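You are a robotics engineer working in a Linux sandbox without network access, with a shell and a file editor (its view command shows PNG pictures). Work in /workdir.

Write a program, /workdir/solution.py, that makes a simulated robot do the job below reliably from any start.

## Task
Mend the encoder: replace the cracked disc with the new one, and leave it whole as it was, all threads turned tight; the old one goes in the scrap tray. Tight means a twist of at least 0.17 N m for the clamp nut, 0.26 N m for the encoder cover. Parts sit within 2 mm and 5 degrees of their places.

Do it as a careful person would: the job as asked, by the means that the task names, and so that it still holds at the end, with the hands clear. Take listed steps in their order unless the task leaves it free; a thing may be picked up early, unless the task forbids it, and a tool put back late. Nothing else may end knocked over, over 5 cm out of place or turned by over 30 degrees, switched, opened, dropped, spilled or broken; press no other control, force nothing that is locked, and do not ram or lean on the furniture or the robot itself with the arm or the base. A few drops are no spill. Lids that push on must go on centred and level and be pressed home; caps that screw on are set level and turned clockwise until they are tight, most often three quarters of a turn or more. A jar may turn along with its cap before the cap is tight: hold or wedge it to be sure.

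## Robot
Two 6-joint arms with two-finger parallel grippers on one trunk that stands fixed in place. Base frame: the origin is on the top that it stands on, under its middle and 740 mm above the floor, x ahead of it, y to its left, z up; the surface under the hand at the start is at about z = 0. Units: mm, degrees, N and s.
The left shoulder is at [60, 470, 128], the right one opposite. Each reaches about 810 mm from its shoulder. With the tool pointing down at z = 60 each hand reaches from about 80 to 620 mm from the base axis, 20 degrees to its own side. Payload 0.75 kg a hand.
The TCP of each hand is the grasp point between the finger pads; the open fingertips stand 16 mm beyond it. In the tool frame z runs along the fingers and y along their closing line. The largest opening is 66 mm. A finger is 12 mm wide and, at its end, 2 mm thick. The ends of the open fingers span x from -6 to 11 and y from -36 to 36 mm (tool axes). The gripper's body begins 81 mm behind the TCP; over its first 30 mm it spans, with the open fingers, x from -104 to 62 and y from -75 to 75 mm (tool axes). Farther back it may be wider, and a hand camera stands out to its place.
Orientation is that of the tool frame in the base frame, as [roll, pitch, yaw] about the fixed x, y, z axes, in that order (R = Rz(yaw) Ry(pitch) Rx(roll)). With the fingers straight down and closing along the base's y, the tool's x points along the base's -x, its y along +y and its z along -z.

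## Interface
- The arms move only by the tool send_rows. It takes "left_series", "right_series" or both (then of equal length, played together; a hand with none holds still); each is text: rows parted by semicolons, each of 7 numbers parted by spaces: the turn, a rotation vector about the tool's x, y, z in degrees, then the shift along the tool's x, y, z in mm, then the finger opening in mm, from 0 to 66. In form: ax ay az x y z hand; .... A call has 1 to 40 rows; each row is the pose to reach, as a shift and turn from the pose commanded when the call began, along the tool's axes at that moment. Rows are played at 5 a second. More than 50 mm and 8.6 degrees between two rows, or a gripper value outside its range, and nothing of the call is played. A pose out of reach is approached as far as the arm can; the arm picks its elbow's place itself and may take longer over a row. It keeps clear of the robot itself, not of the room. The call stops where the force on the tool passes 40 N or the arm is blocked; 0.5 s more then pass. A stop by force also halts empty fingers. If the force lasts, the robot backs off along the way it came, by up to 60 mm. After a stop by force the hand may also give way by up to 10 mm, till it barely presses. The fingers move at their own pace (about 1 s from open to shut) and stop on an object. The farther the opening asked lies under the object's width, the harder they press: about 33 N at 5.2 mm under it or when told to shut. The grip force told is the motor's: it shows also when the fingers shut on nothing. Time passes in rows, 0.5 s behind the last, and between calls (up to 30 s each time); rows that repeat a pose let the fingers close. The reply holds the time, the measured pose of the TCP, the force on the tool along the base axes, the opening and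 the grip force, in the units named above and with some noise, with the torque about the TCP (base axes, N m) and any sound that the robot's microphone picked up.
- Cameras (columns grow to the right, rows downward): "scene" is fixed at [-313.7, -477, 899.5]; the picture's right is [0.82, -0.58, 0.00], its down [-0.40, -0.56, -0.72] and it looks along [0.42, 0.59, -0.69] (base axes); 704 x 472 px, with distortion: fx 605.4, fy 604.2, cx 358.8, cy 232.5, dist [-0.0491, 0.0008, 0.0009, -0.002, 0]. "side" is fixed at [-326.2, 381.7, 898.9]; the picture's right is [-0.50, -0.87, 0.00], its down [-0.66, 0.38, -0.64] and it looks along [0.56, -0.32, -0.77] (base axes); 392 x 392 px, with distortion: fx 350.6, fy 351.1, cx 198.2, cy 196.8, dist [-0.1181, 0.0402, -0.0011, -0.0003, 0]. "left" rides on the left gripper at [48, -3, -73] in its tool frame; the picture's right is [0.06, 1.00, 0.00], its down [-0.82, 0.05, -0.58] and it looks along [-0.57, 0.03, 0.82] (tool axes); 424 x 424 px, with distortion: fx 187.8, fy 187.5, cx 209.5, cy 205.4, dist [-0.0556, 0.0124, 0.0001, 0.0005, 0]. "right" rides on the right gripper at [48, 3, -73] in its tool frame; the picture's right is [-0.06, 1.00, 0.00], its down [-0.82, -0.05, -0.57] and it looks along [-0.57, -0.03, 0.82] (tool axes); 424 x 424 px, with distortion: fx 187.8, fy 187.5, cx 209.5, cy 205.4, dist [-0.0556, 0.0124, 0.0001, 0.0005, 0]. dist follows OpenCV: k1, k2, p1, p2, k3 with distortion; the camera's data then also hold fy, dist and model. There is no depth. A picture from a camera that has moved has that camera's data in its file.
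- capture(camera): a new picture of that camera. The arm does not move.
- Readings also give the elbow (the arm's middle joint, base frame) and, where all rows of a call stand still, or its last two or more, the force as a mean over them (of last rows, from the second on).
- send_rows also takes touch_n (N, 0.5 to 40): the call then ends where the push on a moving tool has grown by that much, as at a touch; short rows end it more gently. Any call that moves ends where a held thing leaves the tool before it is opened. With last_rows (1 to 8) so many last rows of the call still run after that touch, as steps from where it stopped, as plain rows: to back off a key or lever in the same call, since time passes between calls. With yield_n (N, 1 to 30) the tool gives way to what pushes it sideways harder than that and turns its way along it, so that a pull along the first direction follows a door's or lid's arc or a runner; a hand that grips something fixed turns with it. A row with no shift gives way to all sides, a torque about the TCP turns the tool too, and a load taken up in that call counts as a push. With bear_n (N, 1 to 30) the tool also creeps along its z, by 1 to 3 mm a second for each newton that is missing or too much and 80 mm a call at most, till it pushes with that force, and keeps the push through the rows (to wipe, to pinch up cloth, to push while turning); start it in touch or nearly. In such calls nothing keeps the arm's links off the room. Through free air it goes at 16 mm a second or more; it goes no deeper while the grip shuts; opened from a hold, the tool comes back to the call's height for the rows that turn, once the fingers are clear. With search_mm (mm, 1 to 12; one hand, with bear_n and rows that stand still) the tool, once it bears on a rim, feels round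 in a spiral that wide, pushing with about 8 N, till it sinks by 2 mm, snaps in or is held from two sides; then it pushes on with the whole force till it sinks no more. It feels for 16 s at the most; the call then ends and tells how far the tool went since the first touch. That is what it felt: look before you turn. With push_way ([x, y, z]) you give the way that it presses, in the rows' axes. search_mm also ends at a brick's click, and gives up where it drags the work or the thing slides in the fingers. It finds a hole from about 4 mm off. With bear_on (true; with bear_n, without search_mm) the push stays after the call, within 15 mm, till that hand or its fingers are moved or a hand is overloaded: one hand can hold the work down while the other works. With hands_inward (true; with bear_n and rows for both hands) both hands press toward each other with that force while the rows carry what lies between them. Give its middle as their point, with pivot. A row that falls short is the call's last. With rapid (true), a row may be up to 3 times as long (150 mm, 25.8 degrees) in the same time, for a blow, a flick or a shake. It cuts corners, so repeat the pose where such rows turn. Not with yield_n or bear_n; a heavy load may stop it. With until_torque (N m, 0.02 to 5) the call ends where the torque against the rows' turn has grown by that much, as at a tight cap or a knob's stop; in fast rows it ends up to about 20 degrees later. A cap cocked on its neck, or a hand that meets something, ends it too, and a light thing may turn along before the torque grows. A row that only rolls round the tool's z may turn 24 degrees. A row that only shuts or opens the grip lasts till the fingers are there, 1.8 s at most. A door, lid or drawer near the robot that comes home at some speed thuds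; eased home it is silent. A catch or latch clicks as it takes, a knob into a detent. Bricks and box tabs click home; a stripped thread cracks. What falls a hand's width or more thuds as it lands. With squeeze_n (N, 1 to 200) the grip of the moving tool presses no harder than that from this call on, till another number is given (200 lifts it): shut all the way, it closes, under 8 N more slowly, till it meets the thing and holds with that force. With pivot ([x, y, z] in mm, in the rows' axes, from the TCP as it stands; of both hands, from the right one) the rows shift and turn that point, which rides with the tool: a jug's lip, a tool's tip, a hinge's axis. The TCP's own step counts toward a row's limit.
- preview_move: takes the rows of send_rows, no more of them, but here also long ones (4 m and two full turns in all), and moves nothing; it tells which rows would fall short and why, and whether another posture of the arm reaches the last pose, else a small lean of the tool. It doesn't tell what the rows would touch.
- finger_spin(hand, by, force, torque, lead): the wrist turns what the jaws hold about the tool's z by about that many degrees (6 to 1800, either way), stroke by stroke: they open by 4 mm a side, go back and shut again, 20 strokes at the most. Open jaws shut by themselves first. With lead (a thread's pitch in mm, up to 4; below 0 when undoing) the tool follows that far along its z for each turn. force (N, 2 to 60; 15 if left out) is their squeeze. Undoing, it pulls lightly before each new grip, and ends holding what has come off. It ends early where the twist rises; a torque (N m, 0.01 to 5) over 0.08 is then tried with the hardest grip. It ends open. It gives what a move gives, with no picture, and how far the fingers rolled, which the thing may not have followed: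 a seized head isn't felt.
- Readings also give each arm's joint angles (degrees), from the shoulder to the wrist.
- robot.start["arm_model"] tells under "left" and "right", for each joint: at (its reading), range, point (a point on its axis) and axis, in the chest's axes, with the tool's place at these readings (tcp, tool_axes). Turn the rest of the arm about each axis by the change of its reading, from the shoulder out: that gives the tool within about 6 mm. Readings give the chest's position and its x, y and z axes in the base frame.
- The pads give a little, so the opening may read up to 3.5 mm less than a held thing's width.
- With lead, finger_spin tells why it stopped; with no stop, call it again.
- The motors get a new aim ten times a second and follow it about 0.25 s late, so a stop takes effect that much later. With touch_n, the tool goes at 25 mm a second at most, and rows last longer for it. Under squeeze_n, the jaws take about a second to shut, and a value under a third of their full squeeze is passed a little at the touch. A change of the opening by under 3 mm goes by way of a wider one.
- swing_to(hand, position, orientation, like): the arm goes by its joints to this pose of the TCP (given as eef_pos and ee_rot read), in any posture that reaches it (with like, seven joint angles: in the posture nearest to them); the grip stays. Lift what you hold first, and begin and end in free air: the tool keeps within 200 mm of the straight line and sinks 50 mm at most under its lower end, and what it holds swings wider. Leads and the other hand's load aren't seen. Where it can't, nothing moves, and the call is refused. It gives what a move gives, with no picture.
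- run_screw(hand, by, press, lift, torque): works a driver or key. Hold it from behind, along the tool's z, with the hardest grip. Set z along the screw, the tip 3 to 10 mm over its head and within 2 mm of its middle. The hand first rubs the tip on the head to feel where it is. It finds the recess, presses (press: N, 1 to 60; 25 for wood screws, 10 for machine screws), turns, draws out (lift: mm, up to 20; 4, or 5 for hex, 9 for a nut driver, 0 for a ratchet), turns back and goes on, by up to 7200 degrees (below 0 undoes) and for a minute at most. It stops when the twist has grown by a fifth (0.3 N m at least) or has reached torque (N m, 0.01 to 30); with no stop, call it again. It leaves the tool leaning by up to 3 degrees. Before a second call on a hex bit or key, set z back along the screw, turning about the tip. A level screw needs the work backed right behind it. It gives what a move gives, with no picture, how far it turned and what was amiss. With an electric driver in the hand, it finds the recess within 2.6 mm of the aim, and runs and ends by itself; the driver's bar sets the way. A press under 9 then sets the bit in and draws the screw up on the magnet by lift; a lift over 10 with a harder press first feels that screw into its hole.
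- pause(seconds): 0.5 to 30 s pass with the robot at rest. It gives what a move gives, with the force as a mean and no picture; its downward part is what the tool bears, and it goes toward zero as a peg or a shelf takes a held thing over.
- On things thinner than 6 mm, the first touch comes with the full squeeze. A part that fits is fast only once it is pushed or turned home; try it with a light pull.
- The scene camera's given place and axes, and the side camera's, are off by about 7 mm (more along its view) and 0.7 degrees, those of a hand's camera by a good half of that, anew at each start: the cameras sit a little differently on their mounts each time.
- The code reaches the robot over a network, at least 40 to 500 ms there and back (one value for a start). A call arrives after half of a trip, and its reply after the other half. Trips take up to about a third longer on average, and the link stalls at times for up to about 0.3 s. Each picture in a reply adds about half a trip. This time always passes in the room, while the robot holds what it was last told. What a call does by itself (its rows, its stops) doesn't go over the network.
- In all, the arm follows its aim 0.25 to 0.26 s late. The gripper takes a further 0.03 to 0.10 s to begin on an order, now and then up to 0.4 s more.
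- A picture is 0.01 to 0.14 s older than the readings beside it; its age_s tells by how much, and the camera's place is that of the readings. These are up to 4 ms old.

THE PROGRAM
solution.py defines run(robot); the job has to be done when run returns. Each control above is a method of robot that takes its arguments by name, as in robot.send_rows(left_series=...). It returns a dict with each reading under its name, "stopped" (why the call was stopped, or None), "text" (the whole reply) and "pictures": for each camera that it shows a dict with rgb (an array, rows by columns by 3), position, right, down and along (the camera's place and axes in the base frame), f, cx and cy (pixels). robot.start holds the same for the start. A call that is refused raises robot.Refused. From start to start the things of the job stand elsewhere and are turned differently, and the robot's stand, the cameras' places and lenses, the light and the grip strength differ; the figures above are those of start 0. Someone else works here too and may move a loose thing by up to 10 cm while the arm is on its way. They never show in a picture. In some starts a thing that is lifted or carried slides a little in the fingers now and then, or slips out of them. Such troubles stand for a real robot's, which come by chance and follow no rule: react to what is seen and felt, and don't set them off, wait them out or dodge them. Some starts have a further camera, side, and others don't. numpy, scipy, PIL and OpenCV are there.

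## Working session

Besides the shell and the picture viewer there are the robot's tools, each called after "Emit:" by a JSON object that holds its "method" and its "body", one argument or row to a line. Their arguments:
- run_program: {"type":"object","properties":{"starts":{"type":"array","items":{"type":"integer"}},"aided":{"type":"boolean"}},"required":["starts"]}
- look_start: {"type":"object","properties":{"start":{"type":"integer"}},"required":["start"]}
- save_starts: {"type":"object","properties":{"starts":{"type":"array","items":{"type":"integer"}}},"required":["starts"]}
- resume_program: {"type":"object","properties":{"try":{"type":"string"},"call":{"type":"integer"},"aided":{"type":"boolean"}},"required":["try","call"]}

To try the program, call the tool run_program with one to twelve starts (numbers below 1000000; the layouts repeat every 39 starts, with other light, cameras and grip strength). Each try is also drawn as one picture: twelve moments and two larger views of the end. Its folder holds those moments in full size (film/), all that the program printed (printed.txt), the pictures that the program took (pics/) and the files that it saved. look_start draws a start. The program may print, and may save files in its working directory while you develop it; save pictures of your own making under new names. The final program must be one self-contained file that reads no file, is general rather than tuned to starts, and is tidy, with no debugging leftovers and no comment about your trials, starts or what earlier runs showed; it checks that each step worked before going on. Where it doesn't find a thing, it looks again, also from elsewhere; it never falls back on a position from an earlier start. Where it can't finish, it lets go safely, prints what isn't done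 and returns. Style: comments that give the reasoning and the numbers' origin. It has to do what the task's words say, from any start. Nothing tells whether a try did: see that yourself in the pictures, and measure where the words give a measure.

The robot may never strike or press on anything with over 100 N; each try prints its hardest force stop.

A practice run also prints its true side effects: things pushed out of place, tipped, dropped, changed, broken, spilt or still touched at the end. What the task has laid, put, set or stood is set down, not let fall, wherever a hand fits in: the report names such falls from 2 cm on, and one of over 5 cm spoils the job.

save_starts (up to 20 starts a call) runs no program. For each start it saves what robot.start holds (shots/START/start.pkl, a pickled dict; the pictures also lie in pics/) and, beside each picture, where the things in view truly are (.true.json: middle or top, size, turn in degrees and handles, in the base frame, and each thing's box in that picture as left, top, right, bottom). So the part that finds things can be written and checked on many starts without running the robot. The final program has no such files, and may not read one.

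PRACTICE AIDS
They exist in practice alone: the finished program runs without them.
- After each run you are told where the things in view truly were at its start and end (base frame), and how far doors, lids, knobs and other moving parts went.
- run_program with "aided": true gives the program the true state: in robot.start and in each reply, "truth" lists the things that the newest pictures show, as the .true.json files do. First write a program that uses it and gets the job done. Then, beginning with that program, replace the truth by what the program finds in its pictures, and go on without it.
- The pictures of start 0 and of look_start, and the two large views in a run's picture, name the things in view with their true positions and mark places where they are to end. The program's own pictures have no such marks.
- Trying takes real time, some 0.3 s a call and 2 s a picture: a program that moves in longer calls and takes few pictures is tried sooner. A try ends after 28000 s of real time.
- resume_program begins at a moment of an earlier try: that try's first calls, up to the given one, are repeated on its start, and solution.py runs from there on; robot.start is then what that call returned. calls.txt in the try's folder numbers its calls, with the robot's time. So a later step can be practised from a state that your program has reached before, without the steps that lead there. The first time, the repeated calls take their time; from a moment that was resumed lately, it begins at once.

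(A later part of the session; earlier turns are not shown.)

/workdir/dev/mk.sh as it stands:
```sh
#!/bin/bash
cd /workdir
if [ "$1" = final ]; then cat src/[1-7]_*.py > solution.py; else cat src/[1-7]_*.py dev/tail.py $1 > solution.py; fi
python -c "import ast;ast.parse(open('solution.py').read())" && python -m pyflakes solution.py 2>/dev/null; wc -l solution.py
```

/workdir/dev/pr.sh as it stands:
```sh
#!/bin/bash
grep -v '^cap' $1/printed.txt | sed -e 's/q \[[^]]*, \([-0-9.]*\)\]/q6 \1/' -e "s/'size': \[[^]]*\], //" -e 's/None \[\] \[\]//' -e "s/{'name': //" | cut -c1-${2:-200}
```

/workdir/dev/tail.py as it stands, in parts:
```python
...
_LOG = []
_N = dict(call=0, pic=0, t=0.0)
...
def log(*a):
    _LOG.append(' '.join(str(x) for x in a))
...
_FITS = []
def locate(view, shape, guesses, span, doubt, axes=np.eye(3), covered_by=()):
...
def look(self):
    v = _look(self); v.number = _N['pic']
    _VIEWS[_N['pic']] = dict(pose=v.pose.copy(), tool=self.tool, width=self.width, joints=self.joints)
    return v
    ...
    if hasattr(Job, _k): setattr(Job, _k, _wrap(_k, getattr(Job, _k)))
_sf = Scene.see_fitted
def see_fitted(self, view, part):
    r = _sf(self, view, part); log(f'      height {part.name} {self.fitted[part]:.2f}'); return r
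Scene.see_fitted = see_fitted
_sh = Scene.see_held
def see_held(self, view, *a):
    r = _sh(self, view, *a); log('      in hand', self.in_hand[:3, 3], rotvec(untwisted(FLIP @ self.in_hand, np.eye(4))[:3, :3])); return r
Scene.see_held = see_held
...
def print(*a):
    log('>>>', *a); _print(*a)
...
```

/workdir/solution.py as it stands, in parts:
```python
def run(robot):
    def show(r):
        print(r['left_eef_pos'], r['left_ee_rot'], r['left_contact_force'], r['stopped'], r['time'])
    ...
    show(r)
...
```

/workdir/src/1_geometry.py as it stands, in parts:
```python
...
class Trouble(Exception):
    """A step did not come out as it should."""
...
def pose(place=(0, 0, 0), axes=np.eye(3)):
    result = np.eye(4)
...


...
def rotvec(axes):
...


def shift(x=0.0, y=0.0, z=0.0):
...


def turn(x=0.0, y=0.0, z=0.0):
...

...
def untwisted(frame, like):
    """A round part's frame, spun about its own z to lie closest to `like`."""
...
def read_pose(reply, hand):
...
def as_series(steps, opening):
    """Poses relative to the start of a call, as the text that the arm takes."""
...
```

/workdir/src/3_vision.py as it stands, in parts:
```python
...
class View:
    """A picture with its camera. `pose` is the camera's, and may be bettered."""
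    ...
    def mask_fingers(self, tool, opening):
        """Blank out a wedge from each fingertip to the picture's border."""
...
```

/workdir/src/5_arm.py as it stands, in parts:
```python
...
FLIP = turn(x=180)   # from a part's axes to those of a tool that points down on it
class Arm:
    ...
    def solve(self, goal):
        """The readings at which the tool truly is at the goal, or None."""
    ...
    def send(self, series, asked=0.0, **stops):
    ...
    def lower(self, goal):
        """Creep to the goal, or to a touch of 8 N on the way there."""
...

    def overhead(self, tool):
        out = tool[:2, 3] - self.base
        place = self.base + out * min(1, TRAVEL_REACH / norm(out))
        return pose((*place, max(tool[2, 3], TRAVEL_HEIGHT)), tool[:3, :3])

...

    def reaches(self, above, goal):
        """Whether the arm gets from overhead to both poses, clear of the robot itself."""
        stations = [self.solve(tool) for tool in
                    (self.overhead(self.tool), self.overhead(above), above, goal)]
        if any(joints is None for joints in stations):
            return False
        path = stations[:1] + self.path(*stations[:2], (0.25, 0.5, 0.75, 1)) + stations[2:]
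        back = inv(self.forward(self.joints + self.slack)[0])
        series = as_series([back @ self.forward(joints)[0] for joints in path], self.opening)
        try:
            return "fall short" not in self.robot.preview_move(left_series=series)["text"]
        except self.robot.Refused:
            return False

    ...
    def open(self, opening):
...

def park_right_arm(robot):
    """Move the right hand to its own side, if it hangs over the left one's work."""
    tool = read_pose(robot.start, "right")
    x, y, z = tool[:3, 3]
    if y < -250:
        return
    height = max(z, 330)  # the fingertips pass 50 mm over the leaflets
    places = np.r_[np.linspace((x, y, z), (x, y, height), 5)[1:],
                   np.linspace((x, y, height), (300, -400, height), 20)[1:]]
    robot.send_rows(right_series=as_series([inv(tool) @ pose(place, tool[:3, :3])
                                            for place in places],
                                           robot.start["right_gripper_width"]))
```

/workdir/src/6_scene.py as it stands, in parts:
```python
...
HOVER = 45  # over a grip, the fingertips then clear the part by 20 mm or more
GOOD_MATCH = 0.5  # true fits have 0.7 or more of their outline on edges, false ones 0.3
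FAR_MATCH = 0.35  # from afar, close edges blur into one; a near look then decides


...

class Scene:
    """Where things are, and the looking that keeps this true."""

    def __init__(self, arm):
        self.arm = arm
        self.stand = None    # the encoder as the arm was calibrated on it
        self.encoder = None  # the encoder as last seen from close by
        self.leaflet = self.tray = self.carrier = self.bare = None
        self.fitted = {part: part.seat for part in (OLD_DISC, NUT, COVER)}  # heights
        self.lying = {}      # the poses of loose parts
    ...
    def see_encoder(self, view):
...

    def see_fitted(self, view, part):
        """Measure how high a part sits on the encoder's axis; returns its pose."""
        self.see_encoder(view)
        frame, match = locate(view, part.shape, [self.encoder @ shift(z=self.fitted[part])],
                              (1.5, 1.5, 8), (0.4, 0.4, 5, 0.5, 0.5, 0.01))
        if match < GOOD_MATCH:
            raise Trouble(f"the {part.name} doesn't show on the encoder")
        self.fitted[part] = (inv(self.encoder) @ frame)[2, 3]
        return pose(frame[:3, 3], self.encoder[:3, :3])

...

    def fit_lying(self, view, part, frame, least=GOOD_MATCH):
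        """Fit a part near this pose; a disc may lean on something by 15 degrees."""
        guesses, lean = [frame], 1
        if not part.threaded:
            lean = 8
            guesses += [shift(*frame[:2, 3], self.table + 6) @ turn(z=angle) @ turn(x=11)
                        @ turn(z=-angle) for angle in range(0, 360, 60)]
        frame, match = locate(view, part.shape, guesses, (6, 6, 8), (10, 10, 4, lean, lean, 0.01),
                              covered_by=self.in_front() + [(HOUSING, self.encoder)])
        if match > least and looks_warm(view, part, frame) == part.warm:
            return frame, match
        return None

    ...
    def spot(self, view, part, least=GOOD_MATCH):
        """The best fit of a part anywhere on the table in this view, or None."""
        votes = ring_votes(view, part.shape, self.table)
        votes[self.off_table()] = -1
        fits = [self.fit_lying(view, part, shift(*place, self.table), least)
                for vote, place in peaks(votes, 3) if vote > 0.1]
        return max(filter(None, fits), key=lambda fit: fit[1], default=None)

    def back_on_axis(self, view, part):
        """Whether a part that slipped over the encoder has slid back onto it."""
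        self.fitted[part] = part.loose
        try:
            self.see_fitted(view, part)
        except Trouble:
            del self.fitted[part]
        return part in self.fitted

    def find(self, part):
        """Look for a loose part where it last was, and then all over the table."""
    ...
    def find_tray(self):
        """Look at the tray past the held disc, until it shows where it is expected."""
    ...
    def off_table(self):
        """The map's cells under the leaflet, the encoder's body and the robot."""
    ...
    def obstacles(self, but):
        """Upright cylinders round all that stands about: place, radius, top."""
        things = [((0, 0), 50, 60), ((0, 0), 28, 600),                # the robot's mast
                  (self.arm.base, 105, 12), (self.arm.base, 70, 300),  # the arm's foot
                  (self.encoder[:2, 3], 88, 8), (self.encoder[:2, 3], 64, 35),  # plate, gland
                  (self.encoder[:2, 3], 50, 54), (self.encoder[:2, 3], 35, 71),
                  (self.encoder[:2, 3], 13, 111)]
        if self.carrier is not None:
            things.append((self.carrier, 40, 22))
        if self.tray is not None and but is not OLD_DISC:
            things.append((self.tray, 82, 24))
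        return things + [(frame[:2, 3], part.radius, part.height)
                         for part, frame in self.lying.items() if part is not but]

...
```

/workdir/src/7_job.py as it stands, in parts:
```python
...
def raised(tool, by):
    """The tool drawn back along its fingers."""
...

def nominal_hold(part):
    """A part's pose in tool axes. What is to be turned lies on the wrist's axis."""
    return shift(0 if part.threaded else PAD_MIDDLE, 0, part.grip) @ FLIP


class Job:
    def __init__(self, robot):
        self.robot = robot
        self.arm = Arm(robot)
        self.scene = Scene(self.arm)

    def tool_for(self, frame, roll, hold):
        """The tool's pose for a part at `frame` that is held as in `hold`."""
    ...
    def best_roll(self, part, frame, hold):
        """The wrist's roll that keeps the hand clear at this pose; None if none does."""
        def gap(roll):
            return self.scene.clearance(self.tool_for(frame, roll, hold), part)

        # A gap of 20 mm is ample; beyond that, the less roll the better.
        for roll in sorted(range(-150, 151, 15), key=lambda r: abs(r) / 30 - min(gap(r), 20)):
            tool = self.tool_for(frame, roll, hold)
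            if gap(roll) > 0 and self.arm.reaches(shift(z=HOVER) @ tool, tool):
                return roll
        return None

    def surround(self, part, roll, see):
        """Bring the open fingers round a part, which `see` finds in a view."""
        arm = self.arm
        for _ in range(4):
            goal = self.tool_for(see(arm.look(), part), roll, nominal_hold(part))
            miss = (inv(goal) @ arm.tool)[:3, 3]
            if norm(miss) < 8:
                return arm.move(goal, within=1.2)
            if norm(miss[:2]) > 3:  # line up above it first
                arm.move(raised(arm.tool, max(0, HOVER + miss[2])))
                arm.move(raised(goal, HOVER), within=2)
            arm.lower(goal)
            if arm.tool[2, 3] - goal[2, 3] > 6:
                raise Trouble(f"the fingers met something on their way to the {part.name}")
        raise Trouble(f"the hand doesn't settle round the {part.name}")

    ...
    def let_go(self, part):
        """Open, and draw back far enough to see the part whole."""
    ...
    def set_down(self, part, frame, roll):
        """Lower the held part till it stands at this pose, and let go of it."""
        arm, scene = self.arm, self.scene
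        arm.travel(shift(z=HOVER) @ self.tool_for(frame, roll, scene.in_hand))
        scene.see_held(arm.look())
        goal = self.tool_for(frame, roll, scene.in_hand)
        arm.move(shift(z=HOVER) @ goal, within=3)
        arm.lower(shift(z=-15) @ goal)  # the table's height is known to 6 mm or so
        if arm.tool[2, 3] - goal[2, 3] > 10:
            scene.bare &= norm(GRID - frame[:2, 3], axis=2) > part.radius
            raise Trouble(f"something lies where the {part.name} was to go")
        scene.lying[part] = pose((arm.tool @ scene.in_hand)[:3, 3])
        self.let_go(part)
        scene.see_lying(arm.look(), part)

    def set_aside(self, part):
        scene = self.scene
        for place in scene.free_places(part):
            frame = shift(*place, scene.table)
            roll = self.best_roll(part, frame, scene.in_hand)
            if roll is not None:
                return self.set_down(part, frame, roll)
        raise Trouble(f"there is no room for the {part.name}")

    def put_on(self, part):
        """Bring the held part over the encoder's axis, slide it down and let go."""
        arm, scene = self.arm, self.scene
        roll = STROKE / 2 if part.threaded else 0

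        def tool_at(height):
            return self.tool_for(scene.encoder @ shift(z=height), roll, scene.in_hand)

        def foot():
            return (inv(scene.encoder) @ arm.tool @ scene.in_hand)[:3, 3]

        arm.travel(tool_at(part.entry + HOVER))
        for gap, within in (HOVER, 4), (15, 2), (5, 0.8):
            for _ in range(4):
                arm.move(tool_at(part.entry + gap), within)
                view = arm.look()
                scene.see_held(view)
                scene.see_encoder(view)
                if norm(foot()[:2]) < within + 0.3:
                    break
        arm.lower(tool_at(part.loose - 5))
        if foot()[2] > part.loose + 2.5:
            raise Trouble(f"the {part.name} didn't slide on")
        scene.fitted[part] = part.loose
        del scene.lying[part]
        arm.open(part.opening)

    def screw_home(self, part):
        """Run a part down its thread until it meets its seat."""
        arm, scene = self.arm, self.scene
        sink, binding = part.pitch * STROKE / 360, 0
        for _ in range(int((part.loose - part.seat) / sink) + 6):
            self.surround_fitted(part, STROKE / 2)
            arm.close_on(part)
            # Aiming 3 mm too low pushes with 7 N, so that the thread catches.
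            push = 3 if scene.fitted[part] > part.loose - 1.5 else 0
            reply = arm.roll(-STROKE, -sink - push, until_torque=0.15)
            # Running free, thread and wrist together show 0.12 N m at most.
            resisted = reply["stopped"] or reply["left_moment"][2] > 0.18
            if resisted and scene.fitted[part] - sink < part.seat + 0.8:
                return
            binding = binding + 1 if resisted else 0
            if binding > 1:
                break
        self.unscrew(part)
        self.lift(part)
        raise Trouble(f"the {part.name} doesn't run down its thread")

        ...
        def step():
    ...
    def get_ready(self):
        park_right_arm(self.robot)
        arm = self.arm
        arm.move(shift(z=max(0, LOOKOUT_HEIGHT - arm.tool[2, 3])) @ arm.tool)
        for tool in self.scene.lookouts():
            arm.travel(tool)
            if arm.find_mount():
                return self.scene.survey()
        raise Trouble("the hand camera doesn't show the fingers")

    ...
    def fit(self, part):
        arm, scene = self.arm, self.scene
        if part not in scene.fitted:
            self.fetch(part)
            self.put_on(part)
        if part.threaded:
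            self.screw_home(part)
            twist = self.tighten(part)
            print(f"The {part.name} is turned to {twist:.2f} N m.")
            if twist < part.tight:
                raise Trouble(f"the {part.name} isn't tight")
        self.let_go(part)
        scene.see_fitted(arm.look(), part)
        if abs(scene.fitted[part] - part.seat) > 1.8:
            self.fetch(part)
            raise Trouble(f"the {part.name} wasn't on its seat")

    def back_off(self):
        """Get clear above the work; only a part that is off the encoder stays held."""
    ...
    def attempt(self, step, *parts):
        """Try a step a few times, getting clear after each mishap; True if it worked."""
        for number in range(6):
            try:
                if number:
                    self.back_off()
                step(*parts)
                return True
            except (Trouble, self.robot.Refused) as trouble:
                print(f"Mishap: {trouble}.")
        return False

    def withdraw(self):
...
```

View /tmp/m.png

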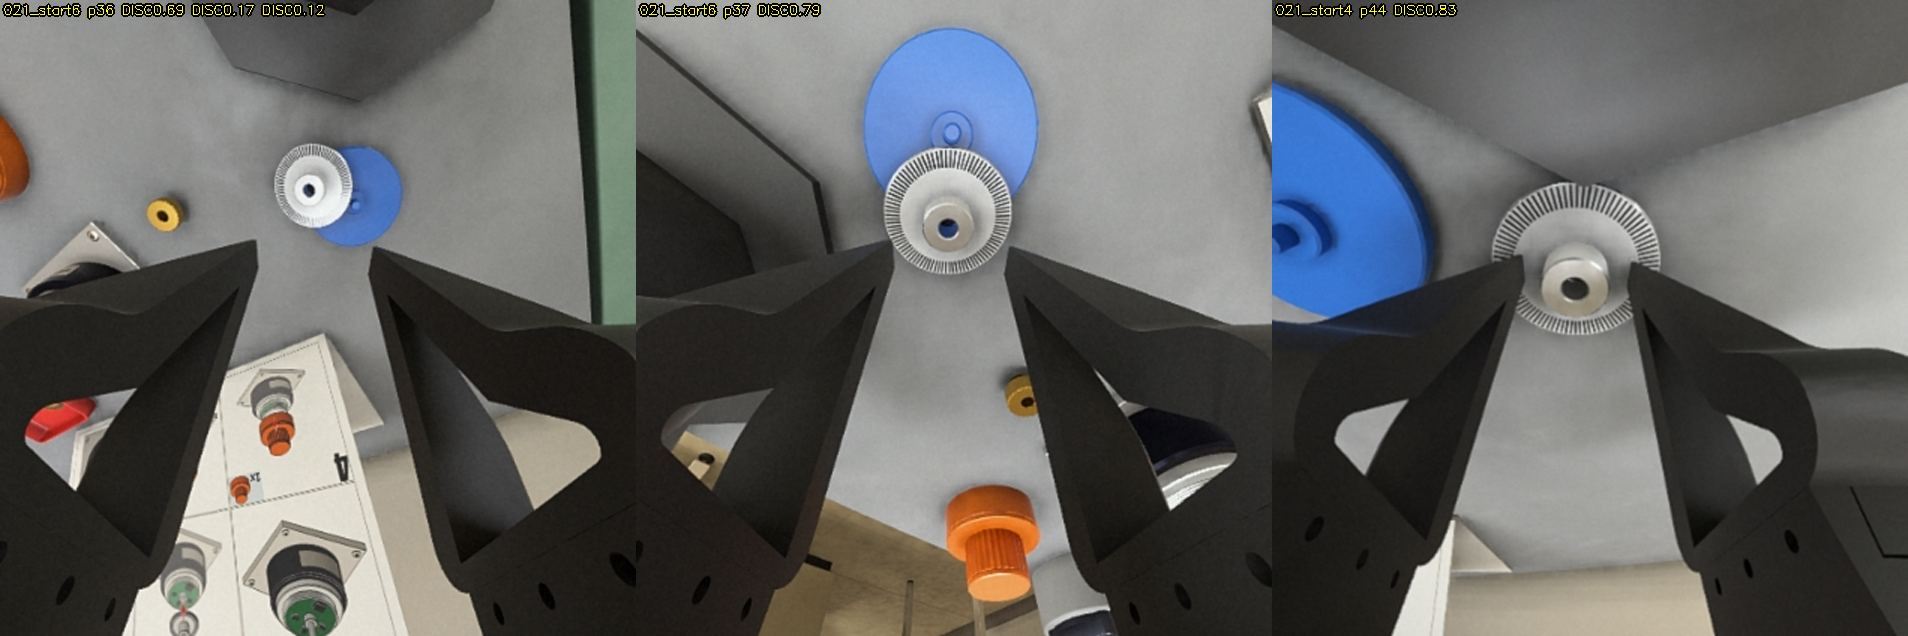

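```bash
cd /workdir && cp -r src dev/src_021 && python - <<'E'
import re
def sub(path, old, new):
    s=open(path).read(); assert s.count(old)==1,(path,old,s.count(old)); open(path,'w').write(s.replace(old,new))

# ---- arm
a='src/5_arm.py'
s=open(a).read()
s=s[:s.index('def park_right_arm')]+'''def park_right_arm(robot):
    """Move the right hand to its own side, if it hangs over the left one's work."""
    for _ in range(3):
        reply = robot.pause(seconds=0.5)
        tool = read_pose(reply, "right")
        x, y, z = tool[:3, 3]
        if y < -250:
            return
        height = max(z, 330)  # the fingertips pass 50 mm over the leaflets
        places = np.r_[np.linspace((x, y, z), (x, y, height), 5)[1:],
                       np.linspace((x, y, height), (300, -400, height), 20)[1:]]
        steps = [inv(tool) @ pose(place, tool[:3, :3]) for place in places]
        robot.send_rows(right_series=as_series(steps, np.clip(reply["right_gripper_width"], 0, 66)))
    raise Trouble("the right arm doesn't get out of the way")


'''
open(a,'w').write(s)
sub(a,'''    def overhead(self, tool):''','''    def feel_down(self):
        """Bear on with 8 N, circling by up to 3 mm, till the held part sinks no more."""
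        self.send(as_series(2 * [np.eye(4)], self.opening), bear_n=8, search_mm=3)
        self.slack = np.zeros(6)

    def overhead(self, tool):''')
sub(a,'''    def reaches(self, above, goal):
        """Whether the arm gets from overhead to both poses, clear of the robot itself."""
        stations = [self.solve(tool) for tool in
                    (self.overhead(self.tool), self.overhead(above), above, goal)]
''','''    def reaches(self, *goals):
        """Whether the arm gets from overhead to these poses, clear of the robot itself."""
        stations = [self.solve(tool) for tool in
                    (self.overhead(self.tool), self.overhead(goals[0]), *goals)]
''')

# ---- scene
c='src/6_scene.py'
sub(c,'''FAR_MATCH = 0.35  # from afar, close edges blur into one; a near look then decides
''','''FAIR_MATCH = 0.38  # enough where the place is known, or a nearer look will decide
''')
s=open(c).read().replace('FAR_MATCH','FAIR_MATCH'); open(c,'w').write(s)
s=open(c).read()
i,j=s.index('    def see_fitted('),s.index('    def fit_lying(')
s=s[:i]+'''    def measure_height(self, view, part, least=GOOD_MATCH):
        """Measure how high a part sits on the encoder's axis; False if it doesn't show."""
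        self.see_encoder(view)
        frame, match = locate(view, part.shape, [self.encoder @ shift(z=self.fitted[part])],
                              (1.5, 1.5, 8), (0.4, 0.4, 5, 0.5, 0.5, 0.01))
        if match > least:
            self.fitted[part] = (inv(self.encoder) @ frame)[2, 3]
        return match > least

    def see_fitted(self, view, part):
        """A fitted part's pose. If glare hides it, the housing and its last height tell."""
        self.measure_height(view, part, FAIR_MATCH)
        return self.encoder @ shift(z=self.fitted[part])

    def see_held(self, view):
        """Measure the held part's pose, for it may have slid; False if it doesn't show."""
        part, tool = self.arm.holding, self.arm.tool
        # The pads centre it and square it across their closing line, tool y. It can
        # only slide on them, and swing round the place where they press.
        pads = shift(PAD_MIDDLE, 0, TIP - 5)
        fits = []
        for swing in range(-32, 33, 8):
            guess = tool @ pads @ turn(y=swing) @ inv(pads) @ self.in_hand
            frame, match = locate(view, part.shape, [guess], (5, 2, 8),
                                  (3, 1, 3, 1.5, 3, 0.01), tool[:3, :3])
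            fits.append((match - 0.06 * bool(swing), frame))  # matches scatter by 0.03
        match, frame = max(fits, key=lambda fit: fit[0])
        if match > FAIR_MATCH:
            self.in_hand = inv(tool) @ frame
        return match > FAIR_MATCH

'''+s[j:]
open(c,'w').write(s)
sub(c,'''        try:
            self.see_fitted(view, part)
        except Trouble:
            del self.fitted[part]
        return part in self.fitted
''','''        if not self.measure_height(view, part):
            del self.fitted[part]
        return part in self.fitted
''')
sub(c,'''        votes[self.off_table()] = -1
''','''        votes[self.off_table()] = -1
        for other, frame in self.lying.items():
            if other is not part:
                votes[norm(GRID - frame[:2, 3], axis=2) < 15] = -1
''')
sub(c,'''            things.append((self.carrier, 40, 22))
''','''            things += [(self.carrier, 39, 6), (self.carrier, 11, 22)]  # plate and peg
''')
E
cat > dev/off.py <<'E'
"""offline helpers"""
import pickle,sys,glob,numpy as np
src=''.join(open(f).read() for f in sorted(glob.glob('/workdir/src/[1-7]_*.py')))
exec(src)
np.set_printoptions(precision=2, suppress=True, linewidth=200)
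def load(run):
    return pickle.load(open(f'/workdir/runs/{run}/dbg.pkl','rb'))
def view_of(D,n):
    v=View(D['pics'][n]); r=D['views'][n]; v.pose=r['pose'].copy(); v.mask_fingers(r['tool'],r['width']); v.tool=r['tool']; return v
PARTS=dict(COVER=COVER,NUT=NUT,DISC=NEW_DISC,OLD=OLD_DISC)
E
cat > /tmp/t1.py <<'E'
exec(open('/workdir/dev/off.py').read())
for run in sys.argv[1:]:
    D=load(run); last=None
    for f in D['fits']:
        if f['who']!='see_held' or f['pic']==last: continue
        last=f['pic']
        part=PARTS[f['name']]; v=view_of(D,f['pic']); tool=v.tool
        pads = shift(PAD_MIDDLE, 0, TIP - 5); out=[]
        for swing in range(-32,33,8):
            guess = tool @ pads @ turn(y=swing) @ inv(pads) @ nominal_hold(part)
            fr,m=locate(v, part.shape, [guess], (5, 2, 8),(3, 1, 3, 1.5, 3, 0.01), tool[:3, :3])
            h=inv(tool)@fr; out.append((m,rotvec(untwisted(h@FLIP,np.eye(4))[:3,:3])[1],h[:3,3]))
        b=max(out,key=lambda o:o[0])
        print(run[-6:],f['pic'],f['name'][:3],' '.join(f'{m:.2f}/{a:3.0f}' for m,a,_ in out),b[2])
E
python /tmp/t1.py 021_start4 021_start5 020_start0 | cut -c1-130
```

```text
start4 15 COV 0.18/-34 0.36/-20 0.61/-14 0.71/ -6 0.81/ -1 0.77/  0 0.50/  5 0.26/ 24 0.21/ 32 [ 0.75  0.27 48.47]
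start4 16 COV 0.15/-31 0.33/-20 0.59/-14 0.68/ -7 0.82/ -0 0.80/ -0 0.41/  8 0.22/ 24 0.17/ 32 [ 0.98  0.2  48.59]
start4 27 NUT 0.67/-32 0.72/-23 0.23/-15 0.71/ -3 0.90/  2 0.90/  4 0.53/ 12 0.42/ 24 0.14/ 32 [ 0.95  0.15 19.74]
start4 28 NUT 0.65/-32 0.49/-24 0.52/-12 0.89/ -2 0.92/ -1 0.79/  3 0.44/ 14 0.34/ 24 0.26/ 35 [ 0.15  0.04 20.06]
start4 38 OLD 0.35/-33 0.48/-22 0.54/-16 0.60/ -5 0.70/  1 0.69/  1 0.41/ 15 0.21/ 24 0.19/ 31 [ 1.74 -0.01 20.33]
start4 40 OLD 0.39/-31 0.36/-22 0.35/-18 0.52/ -4 0.54/  1 0.64/  2 0.37/ 13 0.26/ 22 0.21/ 30 [ 2.87  0.17 18.9 ]
start4 45 DIS 0.65/-29 0.85/-18 0.85/-18 0.60/ -0 0.60/ -0 0.56/  4 0.51/ 13 0.33/ 22 0.24/ 30 [-1.02  0.03 20.68]
start4 46 DIS 0.64/-23 0.75/-18 0.76/-18 0.55/ -6 0.54/  0 0.50/  4 0.33/ 13 0.22/ 22 0.23/ 31 [-0.81  0.06 20.39]
start4 47 DIS 0.49/-29 0.68/-18 0.69/-17 0.54/ -6 0.52/  0 0.47/  5 0.37/ 13 0.27/ 24 0.27/ 30 [-0.81  0.06 20.5 ]
start4 48 DIS 0.51/-29 0.67/-19 0.67/-17 0.52/ -7 0.52/  0 0.45/  5 0.24/ 18 0.26/ 24 0.29/ 30 [-0.76  0.07 20.34]
start4 49 DIS 0.53/-30 0.71/-18 0.72/-17 0.56/ -7 0.54/  0 0.48/  5 0.23/ 17 0.28/ 22 0.28/ 32 [-0.81  0.05 20.51]
start4 50 DIS 0.61/-25 0.79/-18 0.79/-18 0.54/ -7 0.54/  0 0.49/  4 0.31/ 14 0.24/ 22 0.27/ 31 [-0.8   0.1  20.35]
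start4 51 DIS 0.49/-29 0.68/-18 0.69/-17 0.54/ -7 0.55/  1 0.50/  5 0.31/ 16 0.26/ 22 0.28/ 29 [-0.8   0.06 20.47]
start4 52 DIS 0.51/-29 0.74/-17 0.73/-17 0.54/ -7 0.55/  1 0.48/  5 0.24/ 17 0.26/ 22 0.30/ 32 [-0.81  0.04 20.45]
start4 53 DIS 0.59/-25 0.77/-18 0.78/-18 0.54/ -8 0.54/  0 0.50/  4 0.31/ 14 0.26/ 21 0.28/ 31 [-0.83  0.06 20.49]
start4 54 DIS 0.51/-29 0.67/-18 0.70/-17 0.55/ -6 0.55/  1 0.49/  5 0.30/ 17 0.23/ 23 0.30/ 30 [-0.78  0.05 20.45]
start4 55 DIS 0.52/-29 0.71/-18 0.74/-17 0.55/ -7 0.54/  1 0.46/  5 0.25/ 17 0.26/ 22 0.30/ 32 [-0.78  0.05 20.44]
start4 56 DIS 0.50/-30 0.72/-17 0.72/-17 0.54/ -8 0.54/  1 0.47/  5 0.23/ 16 0.27/ 22 0.26/ 31 [-0.79  0.06 20.47]
start4 57 DIS 0.53/-26 0.77/-18 0.76/-18 0.55/ -9 0.56/  0 0.50/  4 0.30/ 14 0.31/ 23 0.22/ 30 [-0.81  0.08 20.48]
start4 58 DIS 0.52/-29 0.67/-18 0.69/-17 0.53/ -7 0.54/  1 0.44/  5 0.30/ 17 0.29/ 22 0.30/ 30 [-0.76  0.07 20.43]
start4 59 DIS 0.53/-29 0.69/-18 0.72/-17 0.53/ -8 0.54/  1 0.46/  5 0.23/ 17 0.26/ 23 0.25/ 34 [-0.76  0.06 20.43]
start4 60 DIS 0.53/-26 0.77/-18 0.78/-18 0.34/ -6 0.54/  0 0.50/  4 0.38/ 14 0.24/ 21 0.21/ 30 [-0.8   0.08 20.48]
start4 61 DIS 0.49/-29 0.69/-18 0.72/-17 0.53/ -7 0.53/  1 0.46/  5 0.26/ 17 0.25/ 23 0.29/ 31 [-0.76  0.07 20.41]
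start4 62 DIS 0.51/-29 0.74/-17 0.74/-17 0.54/ -8 0.53/  1 0.48/  5 0.17/ 16 0.29/ 24 0.30/ 31 [-0.77  0.07 20.39]
start4 63 DIS 0.50/-29 0.74/-17 0.74/-17 0.55/ -8 0.53/  1 0.46/  5 0.20/ 16 0.27/ 24 0.29/ 31 [-0.75  0.05 20.33]
start4 64 DIS 0.54/-28 0.74/-17 0.74/-17 0.55/ -8 0.53/  1 0.48/  5 0.22/ 17 0.28/ 23 0.31/ 31 [-0.74  0.07 20.34]
start4 65 DIS 0.51/-29 0.74/-18 0.74/-17 0.56/-10 0.54/  1 0.47/  5 0.21/ 17 0.26/ 23 0.29/ 31 [-0.62  0.08 19.63]
start4 66 DIS 0.60/-25 0.77/-18 0.78/-18 0.54/ -7 0.56/  0 0.51/  4 0.33/ 14 0.26/ 22 0.25/ 30 [-0.79  0.09 20.42]
start4 67 DIS 0.49/-29 0.69/-18 0.71/-17 0.54/ -9 0.53/  1 0.46/  5 0.33/ 17 0.24/ 23 0.28/ 30 [-0.75  0.07 20.42]
start4 68 DIS 0.53/-29 0.73/-17 0.72/-17 0.54/ -8 0.53/  1 0.46/  5 0.25/ 17 0.28/ 24 0.31/ 32 [-0.74  0.06 20.32]
start4 69 DIS 0.73/-23 0.86/-18 0.86/-18 0.60/ -7 0.60/ -0 0.60/  0 0.42/ 13 0.29/ 20 0.15/ 32 [-0.81  0.03 20.48]
start5 15 COV 0.18/-33 0.35/-21 0.63/-14 0.70/ -8 0.75/ -1 0.67/  2 0.52/  4 0.22/ 23 0.15/ 33 [ 0.4  -0.01 48.69]
start5 16 COV 0.18/-33 0.32/-21 0.59/-15 0.69/ -8 0.82/ -0 0.80/  0 0.51/  4 0.21/ 24 0.13/ 33 [ 0.69 -0.05 48.87]
start5 27 NUT 0.46/-31 0.55/-23 0.18/-15 0.49/ -5 0.72/  2 0.70/  4 0.40/ 15 0.36/ 21 0.26/ 36 [-0.33 -0.06 19.39]
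start5 28 NUT 0.59/-31 0.63/-24 0.38/-16 0.77/ -3 0.78/ -2 0.79/ -1 0.36/ 19 0.31/ 23 0.16/ 35 [-1.12  0.07 20.53]
start5 32 OLD 0.36/-34 0.46/-23 0.49/-15 0.53/ -7 0.67/  1 0.65/  2 0.42/ 13 0.25/ 25 0.21/ 29 [ 3.02 -0.02 19.49]
start5 34 OLD 0.27/-32 0.31/-21 0.37/-11 0.51/ -4 0.55/  1 0.57/  2 0.41/ 12 0.27/ 22 0.24/ 29 [ 4.07  0.01 18.66]
start5 39 DIS 0.34/-34 0.40/-23 0.55/-17 0.69/ -5 0.84/ -0 0.52/  9 0.44/ 12 0.34/ 23 0.34/ 26 [ 3.91  0.08 21.29]
start5 40 DIS 0.23/-30 0.31/-21 0.36/-14 0.46/ -7 0.62/  0 0.37/  9 0.45/ 12 0.26/ 25 0.23/ 30 [ 4.16  0.09 20.49]
start5 41 DIS 0.20/-30 0.23/-21 0.38/-10 0.67/ -0 0.64/  0 0.37/ 10 0.49/ 12 0.26/ 19 0.22/ 30 [ 4.03  0.07 20.93]
start5 42 DIS 0.19/-31 0.22/-21 0.33/-14 0.67/ -0 0.67/  0 0.53/  4 0.48/ 12 0.28/ 20 0.27/ 29 [ 4.04  0.07 20.89]
start5 43 DIS 0.18/-31 0.23/-22 0.32/-14 0.69/ -0 0.67/  0 0.42/ 10 0.49/ 12 0.29/ 20 0.25/ 29 [ 4.05  0.09 20.84]
start5 44 DIS 0.18/-31 0.20/-23 0.38/-12 0.68/ -0 0.67/  0 0.53/  4 0.49/ 12 0.29/ 20 0.23/ 30 [ 4.04  0.06 20.9 ]
start5 45 DIS 0.18/-31 0.23/-21 0.39/-12 0.68/ -0 0.66/  0 0.40/ 10 0.48/ 12 0.28/ 21 0.25/ 29 [ 4.04  0.08 20.86]
start5 46 DIS 0.21/-31 0.19/-24 0.40/-14 0.40/ -8 0.64/  3 0.63/  3 0.44/ 14 0.30/ 23 0.24/ 29 [ 4.76  0.13 20.36]
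start5 47 DIS 0.16/-29 0.18/-23 0.40/-16 0.46/ -4 0.65/  3 0.65/  3 0.47/ 14 0.29/ 20 0.26/ 29 [ 4.61  0.12 20.66]
start5 48 DIS 0.19/-31 0.18/-23 0.43/-13 0.47/ -4 0.64/  3 0.65/  3 0.49/ 14 0.30/ 21 0.24/ 31 [ 4.61  0.07 20.77]
start5 49 DIS 0.19/-31 0.19/-23 0.41/-13 0.45/ -5 0.64/  3 0.64/  3 0.39/ 15 0.30/ 21 0.25/ 31 [ 4.62  0.04 20.76]
start5 50 DIS 0.19/-31 0.18/-24 0.40/-13 0.44/ -5 0.64/  3 0.64/  3 0.47/ 14 0.30/ 21 0.21/ 30 [ 4.54  0.05 20.9 ]
start5 51 DIS 0.20/-32 0.18/-23 0.41/-13 0.45/ -4 0.64/  3 0.64/  3 0.46/ 14 0.30/ 20 0.21/ 32 [ 4.56  0.05 20.84]
start5 56 NUT 0.37/-31 0.12/-24 0.09/-17 0.13/ -9 0.45/ -1 0.17/  7 0.13/ 17 0.11/ 25 0.28/ 33 [ 0.17 -0.03 18.06]
start5 57 NUT 0.29/-31 0.47/-23 0.26/-15 0.34/ -6 0.69/  3 0.68/  5 0.45/ 13 0.25/ 21 0.24/ 30 [ 1.71 -0.06 16.2 ]
start5 58 NUT 0.28/-31 0.58/-23 0.28/-14 0.49/ -5 0.74/  3 0.76/  5 0.64/  9 0.29/ 21 0.29/ 34 [ 2.23  0.08 16.36]
start5 59 NUT 0.33/-30 0.26/-23 0.32/-14 0.50/ -5 0.81/  3 0.81/  5 0.49/ 13 0.33/ 25 0.28/ 34 [ 1.5   0.13 16.82]
start5 73 COV 0.14/-33 0.32/-21 0.61/-14 0.70/ -6 0.78/ -0 0.76/ -0 0.45/  7 0.19/ 23 0.17/ 33 [ 1.18  0.03 48.41]
start5 74 COV 0.19/-34 0.28/-21 0.62/-14 0.70/ -6 0.73/ -1 0.71/  1 0.52/  5 0.20/ 24 0.16/ 32 [ 1.19  0.03 48.3 ]
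start5 75 COV 0.19/-34 0.34/-21 0.61/-15 0.71/ -6 0.76/ -1 0.69/  1 0.44/  9 0.19/ 23 0.15/ 32 [ 0.84 -0.01 48.14]
start5 76 COV 0.19/-33 0.34/-21 0.65/-15 0.69/ -6 0.75/ -2 0.67/  1 0.47/  8 0.20/ 23 0.12/ 33 [ 0.63  0.   48.03]
start0 15 COV 0.18/-34 0.33/-21 0.68/-14 0.76/ -7 0.78/ -0 0.78/ -0 0.45/  7 0.18/ 24 0.05/ 34 [-0.72  0.12 49.23]
start0 16 COV 0.18/-34 0.33/-21 0.59/-13 0.67/ -8 0.80/ -0 0.81/  0 0.48/  6 0.17/ 24 0.08/ 34 [-0.47  0.08 49.35]
start0 27 NUT 0.57/-31 0.68/-23 0.33/-14 0.65/ -4 0.78/  2 0.82/  5 0.59/ 11 0.20/ 24 0.18/ 29 [ 2.27 -0.09 15.68]
start0 28 NUT 0.61/-31 0.41/-23 0.53/-12 0.94/ -1 0.95/ -0 0.96/  0 0.38/ 13 0.30/ 28 0.22/ 33 [ 0.88  0.01 16.56]
start0 32 OLD 0.22/-30 0.37/-25 0.50/-15 0.63/ -4 0.79/  1 0.79/  1 0.45/ 15 0.41/ 17 0.20/ 31 [ 3.39  0.01 21.68]
start0 34 OLD 0.27/-31 0.30/-20 0.38/-11 0.52/ -3 0.70/  2 0.72/  2 0.36/ 14 0.46/ 17 0.21/ 30 [ 4.13 -0.06 20.85]
start0 39 DIS 0.24/-32 0.33/-25 0.57/-12 0.69/ -5 0.82/  0 0.68/  6 0.63/ 12 0.61/ 12 0.31/ 29 [ 3.96  0.05 21.68]
start0 40 DIS 0.24/-29 0.33/-20 0.41/-12 0.46/ -6 0.68/  0 0.51/  4 0.33/ 13 0.31/ 19 0.28/ 30 [ 4.17  0.13 21.32]
start0 41 DIS 0.22/-31 0.30/-21 0.33/-14 0.45/ -5 0.67/  0 0.50/  4 0.39/ 10 0.27/ 20 0.25/ 30 [ 4.09  0.11 21.44]
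start0 42 DIS 0.20/-32 0.28/-20 0.33/-16 0.46/ -5 0.68/  0 0.56/  4 0.38/ 10 0.29/ 20 0.25/ 28 [ 4.08  0.1  21.5 ]
start0 48 NUT 0.47/-30 0.51/-25 0.42/-14 0.91/ -1 0.95/  0 0.94/  1 0.44/ 18 0.36/ 22 0.27/ 34 [ 1.19 -0.1  18.37]
start0 49 NUT 0.63/-31 0.70/-22 0.36/-14 0.58/ -6 0.82/  2 0.89/  3 0.69/  9 0.33/ 20 0.18/ 31 [ 2.01 -0.04 17.98]
start0 50 NUT 0.63/-31 0.24/-23 0.40/-14 0.58/ -7 0.78/  2 0.76/  5 0.62/ 10 0.32/ 20 0.18/ 30 [ 1.57  0.02 18.24]
start0 51 NUT 0.63/-31 0.31/-24 0.31/-14 0.58/ -7 0.82/  2 0.75/  5 0.62/ 10 0.37/ 20 0.18/ 30 [ 1.55  0.03 18.24]
start0 52 NUT 0.61/-31 0.69/-22 0.28/-14 0.56/ -7 0.78/  1 0.74/  6 0.65/  9 0.28/ 20 0.20/ 30 [ 1.45  0.03 18.28]
start0 69 COV 0.19/-33 0.34/-22 0.61/-14 0.69/ -8 0.78/ -0 0.77/  0 0.42/  7 0.12/ 24 0.06/ 31 [-0.85 -0.03 47.48]
start0 70 COV 0.20/-33 0.34/-22 0.67/-14 0.75/ -7 0.78/ -1 0.71/  1 0.35/ 12 0.20/ 22 0.09/ 33 [-1.13  0.11 47.37]
start0 71 COV 0.20/-33 0.33/-22 0.66/-15 0.72/ -7 0.76/ -1 0.69/  1 0.33/ 12 0.14/ 23 0.08/ 34 [-1.23  0.08 47.3 ]
start0 72 COV 0.19/-33 0.34/-22 0.64/-15 0.70/ -7 0.77/ -1 0.63/  2 0.48/  8 0.12/ 25 0.08/ 34 [-1.24  0.1  47.28]
start0 73 COV 0.20/-33 0.34/-22 0.60/-15 0.69/ -7 0.77/ -1 0.62/  2 0.46/  9 0.13/ 24 0.09/ 34 [-1.12  0.06 47.29]
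start0 74 COV 0.19/-33 0.40/-22 0.60/-15 0.69/ -7 0.79/ -1 0.62/  2 0.46/  9 0.12/ 25 0.08/ 34 [-1.13  0.03 47.25]
start0 75 COV 0.20/-33 0.40/-22 0.67/-15 0.74/ -7 0.75/ -1 0.66/  1 0.34/ 11 0.09/ 25 0.08/ 33 [-1.25  0.03 47.21]
start0 76 COV 0.19/-33 0.40/-22 0.67/-15 0.72/ -7 0.77/ -1 0.65/  1 0.35/ 10 0.10/ 25 0.09/ 34 [-1.22  0.08 47.27]
```

```bash
cd /workdir && python - <<'E'
def sub(path, old, new):
    s=open(path).read(); assert s.count(old)==1,(path,old,s.count(old)); open(path,'w').write(s.replace(old,new))
c='src/6_scene.py'; j='src/7_job.py'
sub(c,'''            guess = tool @ pads @ turn(y=swing) @ inv(pads) @ self.in_hand
            frame, match = locate(view, part.shape, [guess], (5, 2, 8),
                                  (3, 1, 3, 1.5, 3, 0.01), tool[:3, :3])
            fits.append((match - 0.06 * bool(swing), frame))  # matches scatter by 0.03
        match, frame = max(fits, key=lambda fit: fit[0])
''','''            guess = tool @ pads @ turn(y=swing) @ inv(pads) @ nominal_hold(part)
            frame, match = locate(view, part.shape, [guess], (5, 2, 8),
                                  (3, 1, 3, 1, 3 if swing else 1, 0.01), tool[:3, :3])
            # The small nut looks much the same at any swing, so a swing must fit clearly better.
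            fits.append((match - (0.06 + abs(swing) / 400) * bool(swing), frame))
        match, frame = max(fits, key=lambda fit: fit[0])
''')
sub(c,'''class Scene:
''','''def nominal_hold(part):
    """A part's pose in tool axes. What is to be turned lies on the wrist's axis."""
    return shift(0 if part.threaded else PAD_MIDDLE, 0, part.grip) @ FLIP


class Scene:
''')
sub(j,'''def nominal_hold(part):
    """A part's pose in tool axes. What is to be turned lies on the wrist's axis."""
    return shift(0 if part.threaded else PAD_MIDDLE, 0, part.grip) @ FLIP


''','')
sub(j,'''        self.scene = Scene(self.arm)
''','''        self.scene = Scene(self.arm)
        self.failed_rolls = []  # the wrist's roll at each mishap of the present step
''')
sub(j,'''        # A gap of 20 mm is ample; beyond that, the less roll the better.
        for roll in sorted(range(-150, 151, 15), key=lambda r: abs(r) / 30 - min(gap(r), 20)):
            tool = self.tool_for(frame, roll, hold)
            if gap(roll) > 0 and self.arm.reaches(shift(z=HOVER) @ tool, tool):
                return roll
        return None
''','''        def cost(roll):
            # A gap of 12 mm is ample; beyond that, the less roll the better.
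            failures = sum(abs(roll - failed) < 25 for failed in self.failed_rolls)
            return abs(roll) / 30 + 5 * failures - min(gap(roll), 12)

        for roll in sorted(range(-150, 151, 15), key=cost):
            tool = self.tool_for(frame, roll, hold)
            if gap(roll) > 0 and self.arm.reaches(raised(tool, HOVER), tool):
                return roll
        return None
''')
sub(j,'''                scene.see_held(view)
                scene.see_encoder(view)
                if norm(foot()[:2]) < within + 0.3:
                    break
        arm.lower(tool_at(part.loose - 5))
        if foot()[2] > part.loose + 2.5:
''','''                scene.see_encoder(view)
                seen = scene.see_held(view)
                if seen and norm(foot()[:2]) < within + 0.3:
                    break
            if norm(foot()[:2]) > within + 2 or not seen:
                raise Trouble(f"the {part.name} doesn't line up with the encoder")
        arm.lower(tool_at(part.loose - 5))
        if foot()[2] > part.loose + 2.5:  # it stands on an edge, or jams
            arm.feel_down()
        if foot()[2] > part.loose + 2.5:
''')
sub(j,'''            binding = binding + 1 if resisted else 0
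''','''            scene.fitted[part] = max(scene.fitted[part] - sink, part.seat)
            binding = binding + 1 if resisted else 0
''')
sub(j,'''        self.let_go(part)
        scene.see_fitted(arm.look(), part)
        if abs(''','''        self.let_go(part)
        for _ in range(4):
            if scene.measure_height(arm.look(), part, FAIR_MATCH):
                break
            arm.roll(-np.copysign(70, arm.roll_now))  # glare goes with the way of looking
        else:
            scene.lying[part] = scene.encoder @ shift(z=scene.fitted.pop(part))
            raise Trouble(f"the {part.name} doesn't show on the encoder")
        if abs(''')
sub(j,'''        for number in range(6):
            try:
                if number:
                    self.back_off()
                step(*parts)
                return True
            except (Trouble, self.robot.Refused) as trouble:
                print(f"Mishap: {trouble}.")
        return False
''','''        self.failed_rolls = []
        for number in range(8):
            try:
                if number:
                    self.back_off()
                if number in (2, 4, 6) and self.arm.holding:  # a new grip may do better
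                    self.set_aside(self.arm.holding)
                step(*parts)
                return True
            except (Trouble, self.robot.Refused) as trouble:
                print(f"Mishap: {trouble}.")
                self.failed_rolls.append(self.arm.roll_now)
        return False
''')
sub(j,'''            if roll is not None:
                return self.set_down(part, frame, roll)
        raise Trouble("the hand can't get into the tray")
''','''            if roll is not None:
                break
        else:
            raise Trouble("the hand can't get into the tray")
        self.set_down(part, frame, roll)
        # The tray is loose too. Within 35 mm of its middle, the disc is inside the rim.
        scene.find_tray()
        if norm(scene.lying[part][:2, 3] - scene.tray) > 35:
            raise Trouble(f"the {part.name} isn't in the tray")
''')
sub(j,'''        park_right_arm(self.robot)
        arm = self.arm
''','''        arm = self.arm
        park_right_arm(self.robot)
''')
sub('dev/tail.py','''_sf = Scene.see_fitted
def see_fitted(self, view, part):
    r = _sf(self, view, part); log(f'      height {part.name} {self.fitted[part]:.2f}'); return r
Scene.see_fitted = see_fitted
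''','''_sf = Scene.measure_height
def measure_height(self, view, part, *a):
    r = _sf(self, view, part, *a); log(f'      height {part.name} {self.fitted[part]:.2f}', r); return r
Scene.measure_height = measure_height
''')
sub('dev/tail.py','''    r = _sh(self, view, *a); log('      in hand', self.in_hand[:3, 3], rotvec(untwisted(FLIP @ self.in_hand, np.eye(4))[:3, :3])); return r''',
'''    n, k = len(_LOG), len(_FITS); r = _sh(self, view, *a)
    fs = _FITS[k:]; ms = ' '.join(f"{f['match']:.2f}" for f in fs); del _LOG[n:]
    if fs: _FITS[k:] = [min(fs, key=lambda f: norm(f['frame'] - self.arm.tool @ self.in_hand))]
    log(f"      in hand p{_N['pic']} {self.arm.holding.name}", r, self.in_hand[:3, 3], rotvec(untwisted(self.in_hand @ FLIP, np.eye(4))[:3, :3]), ms); return r''')
E
dev/mk.sh; cat > dev/sum.py <<'E'
"""sum.py RUNNO : one line per start"""
import sys,glob,re
for d in sorted(glob.glob(f'/workdir/runs/{sys.argv[1]}_start*'),key=lambda s:int(s.split('start')[-1])):
    p=open(d+'/printed.txt').read().strip().split('\n')
    print(d.split('/')[-1], ' | '.join(x.replace('Mishap: the ','').replace('The ','').replace(' is turned to','') for x in p)[:700])
E
```

```text
1542 solution.py
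```

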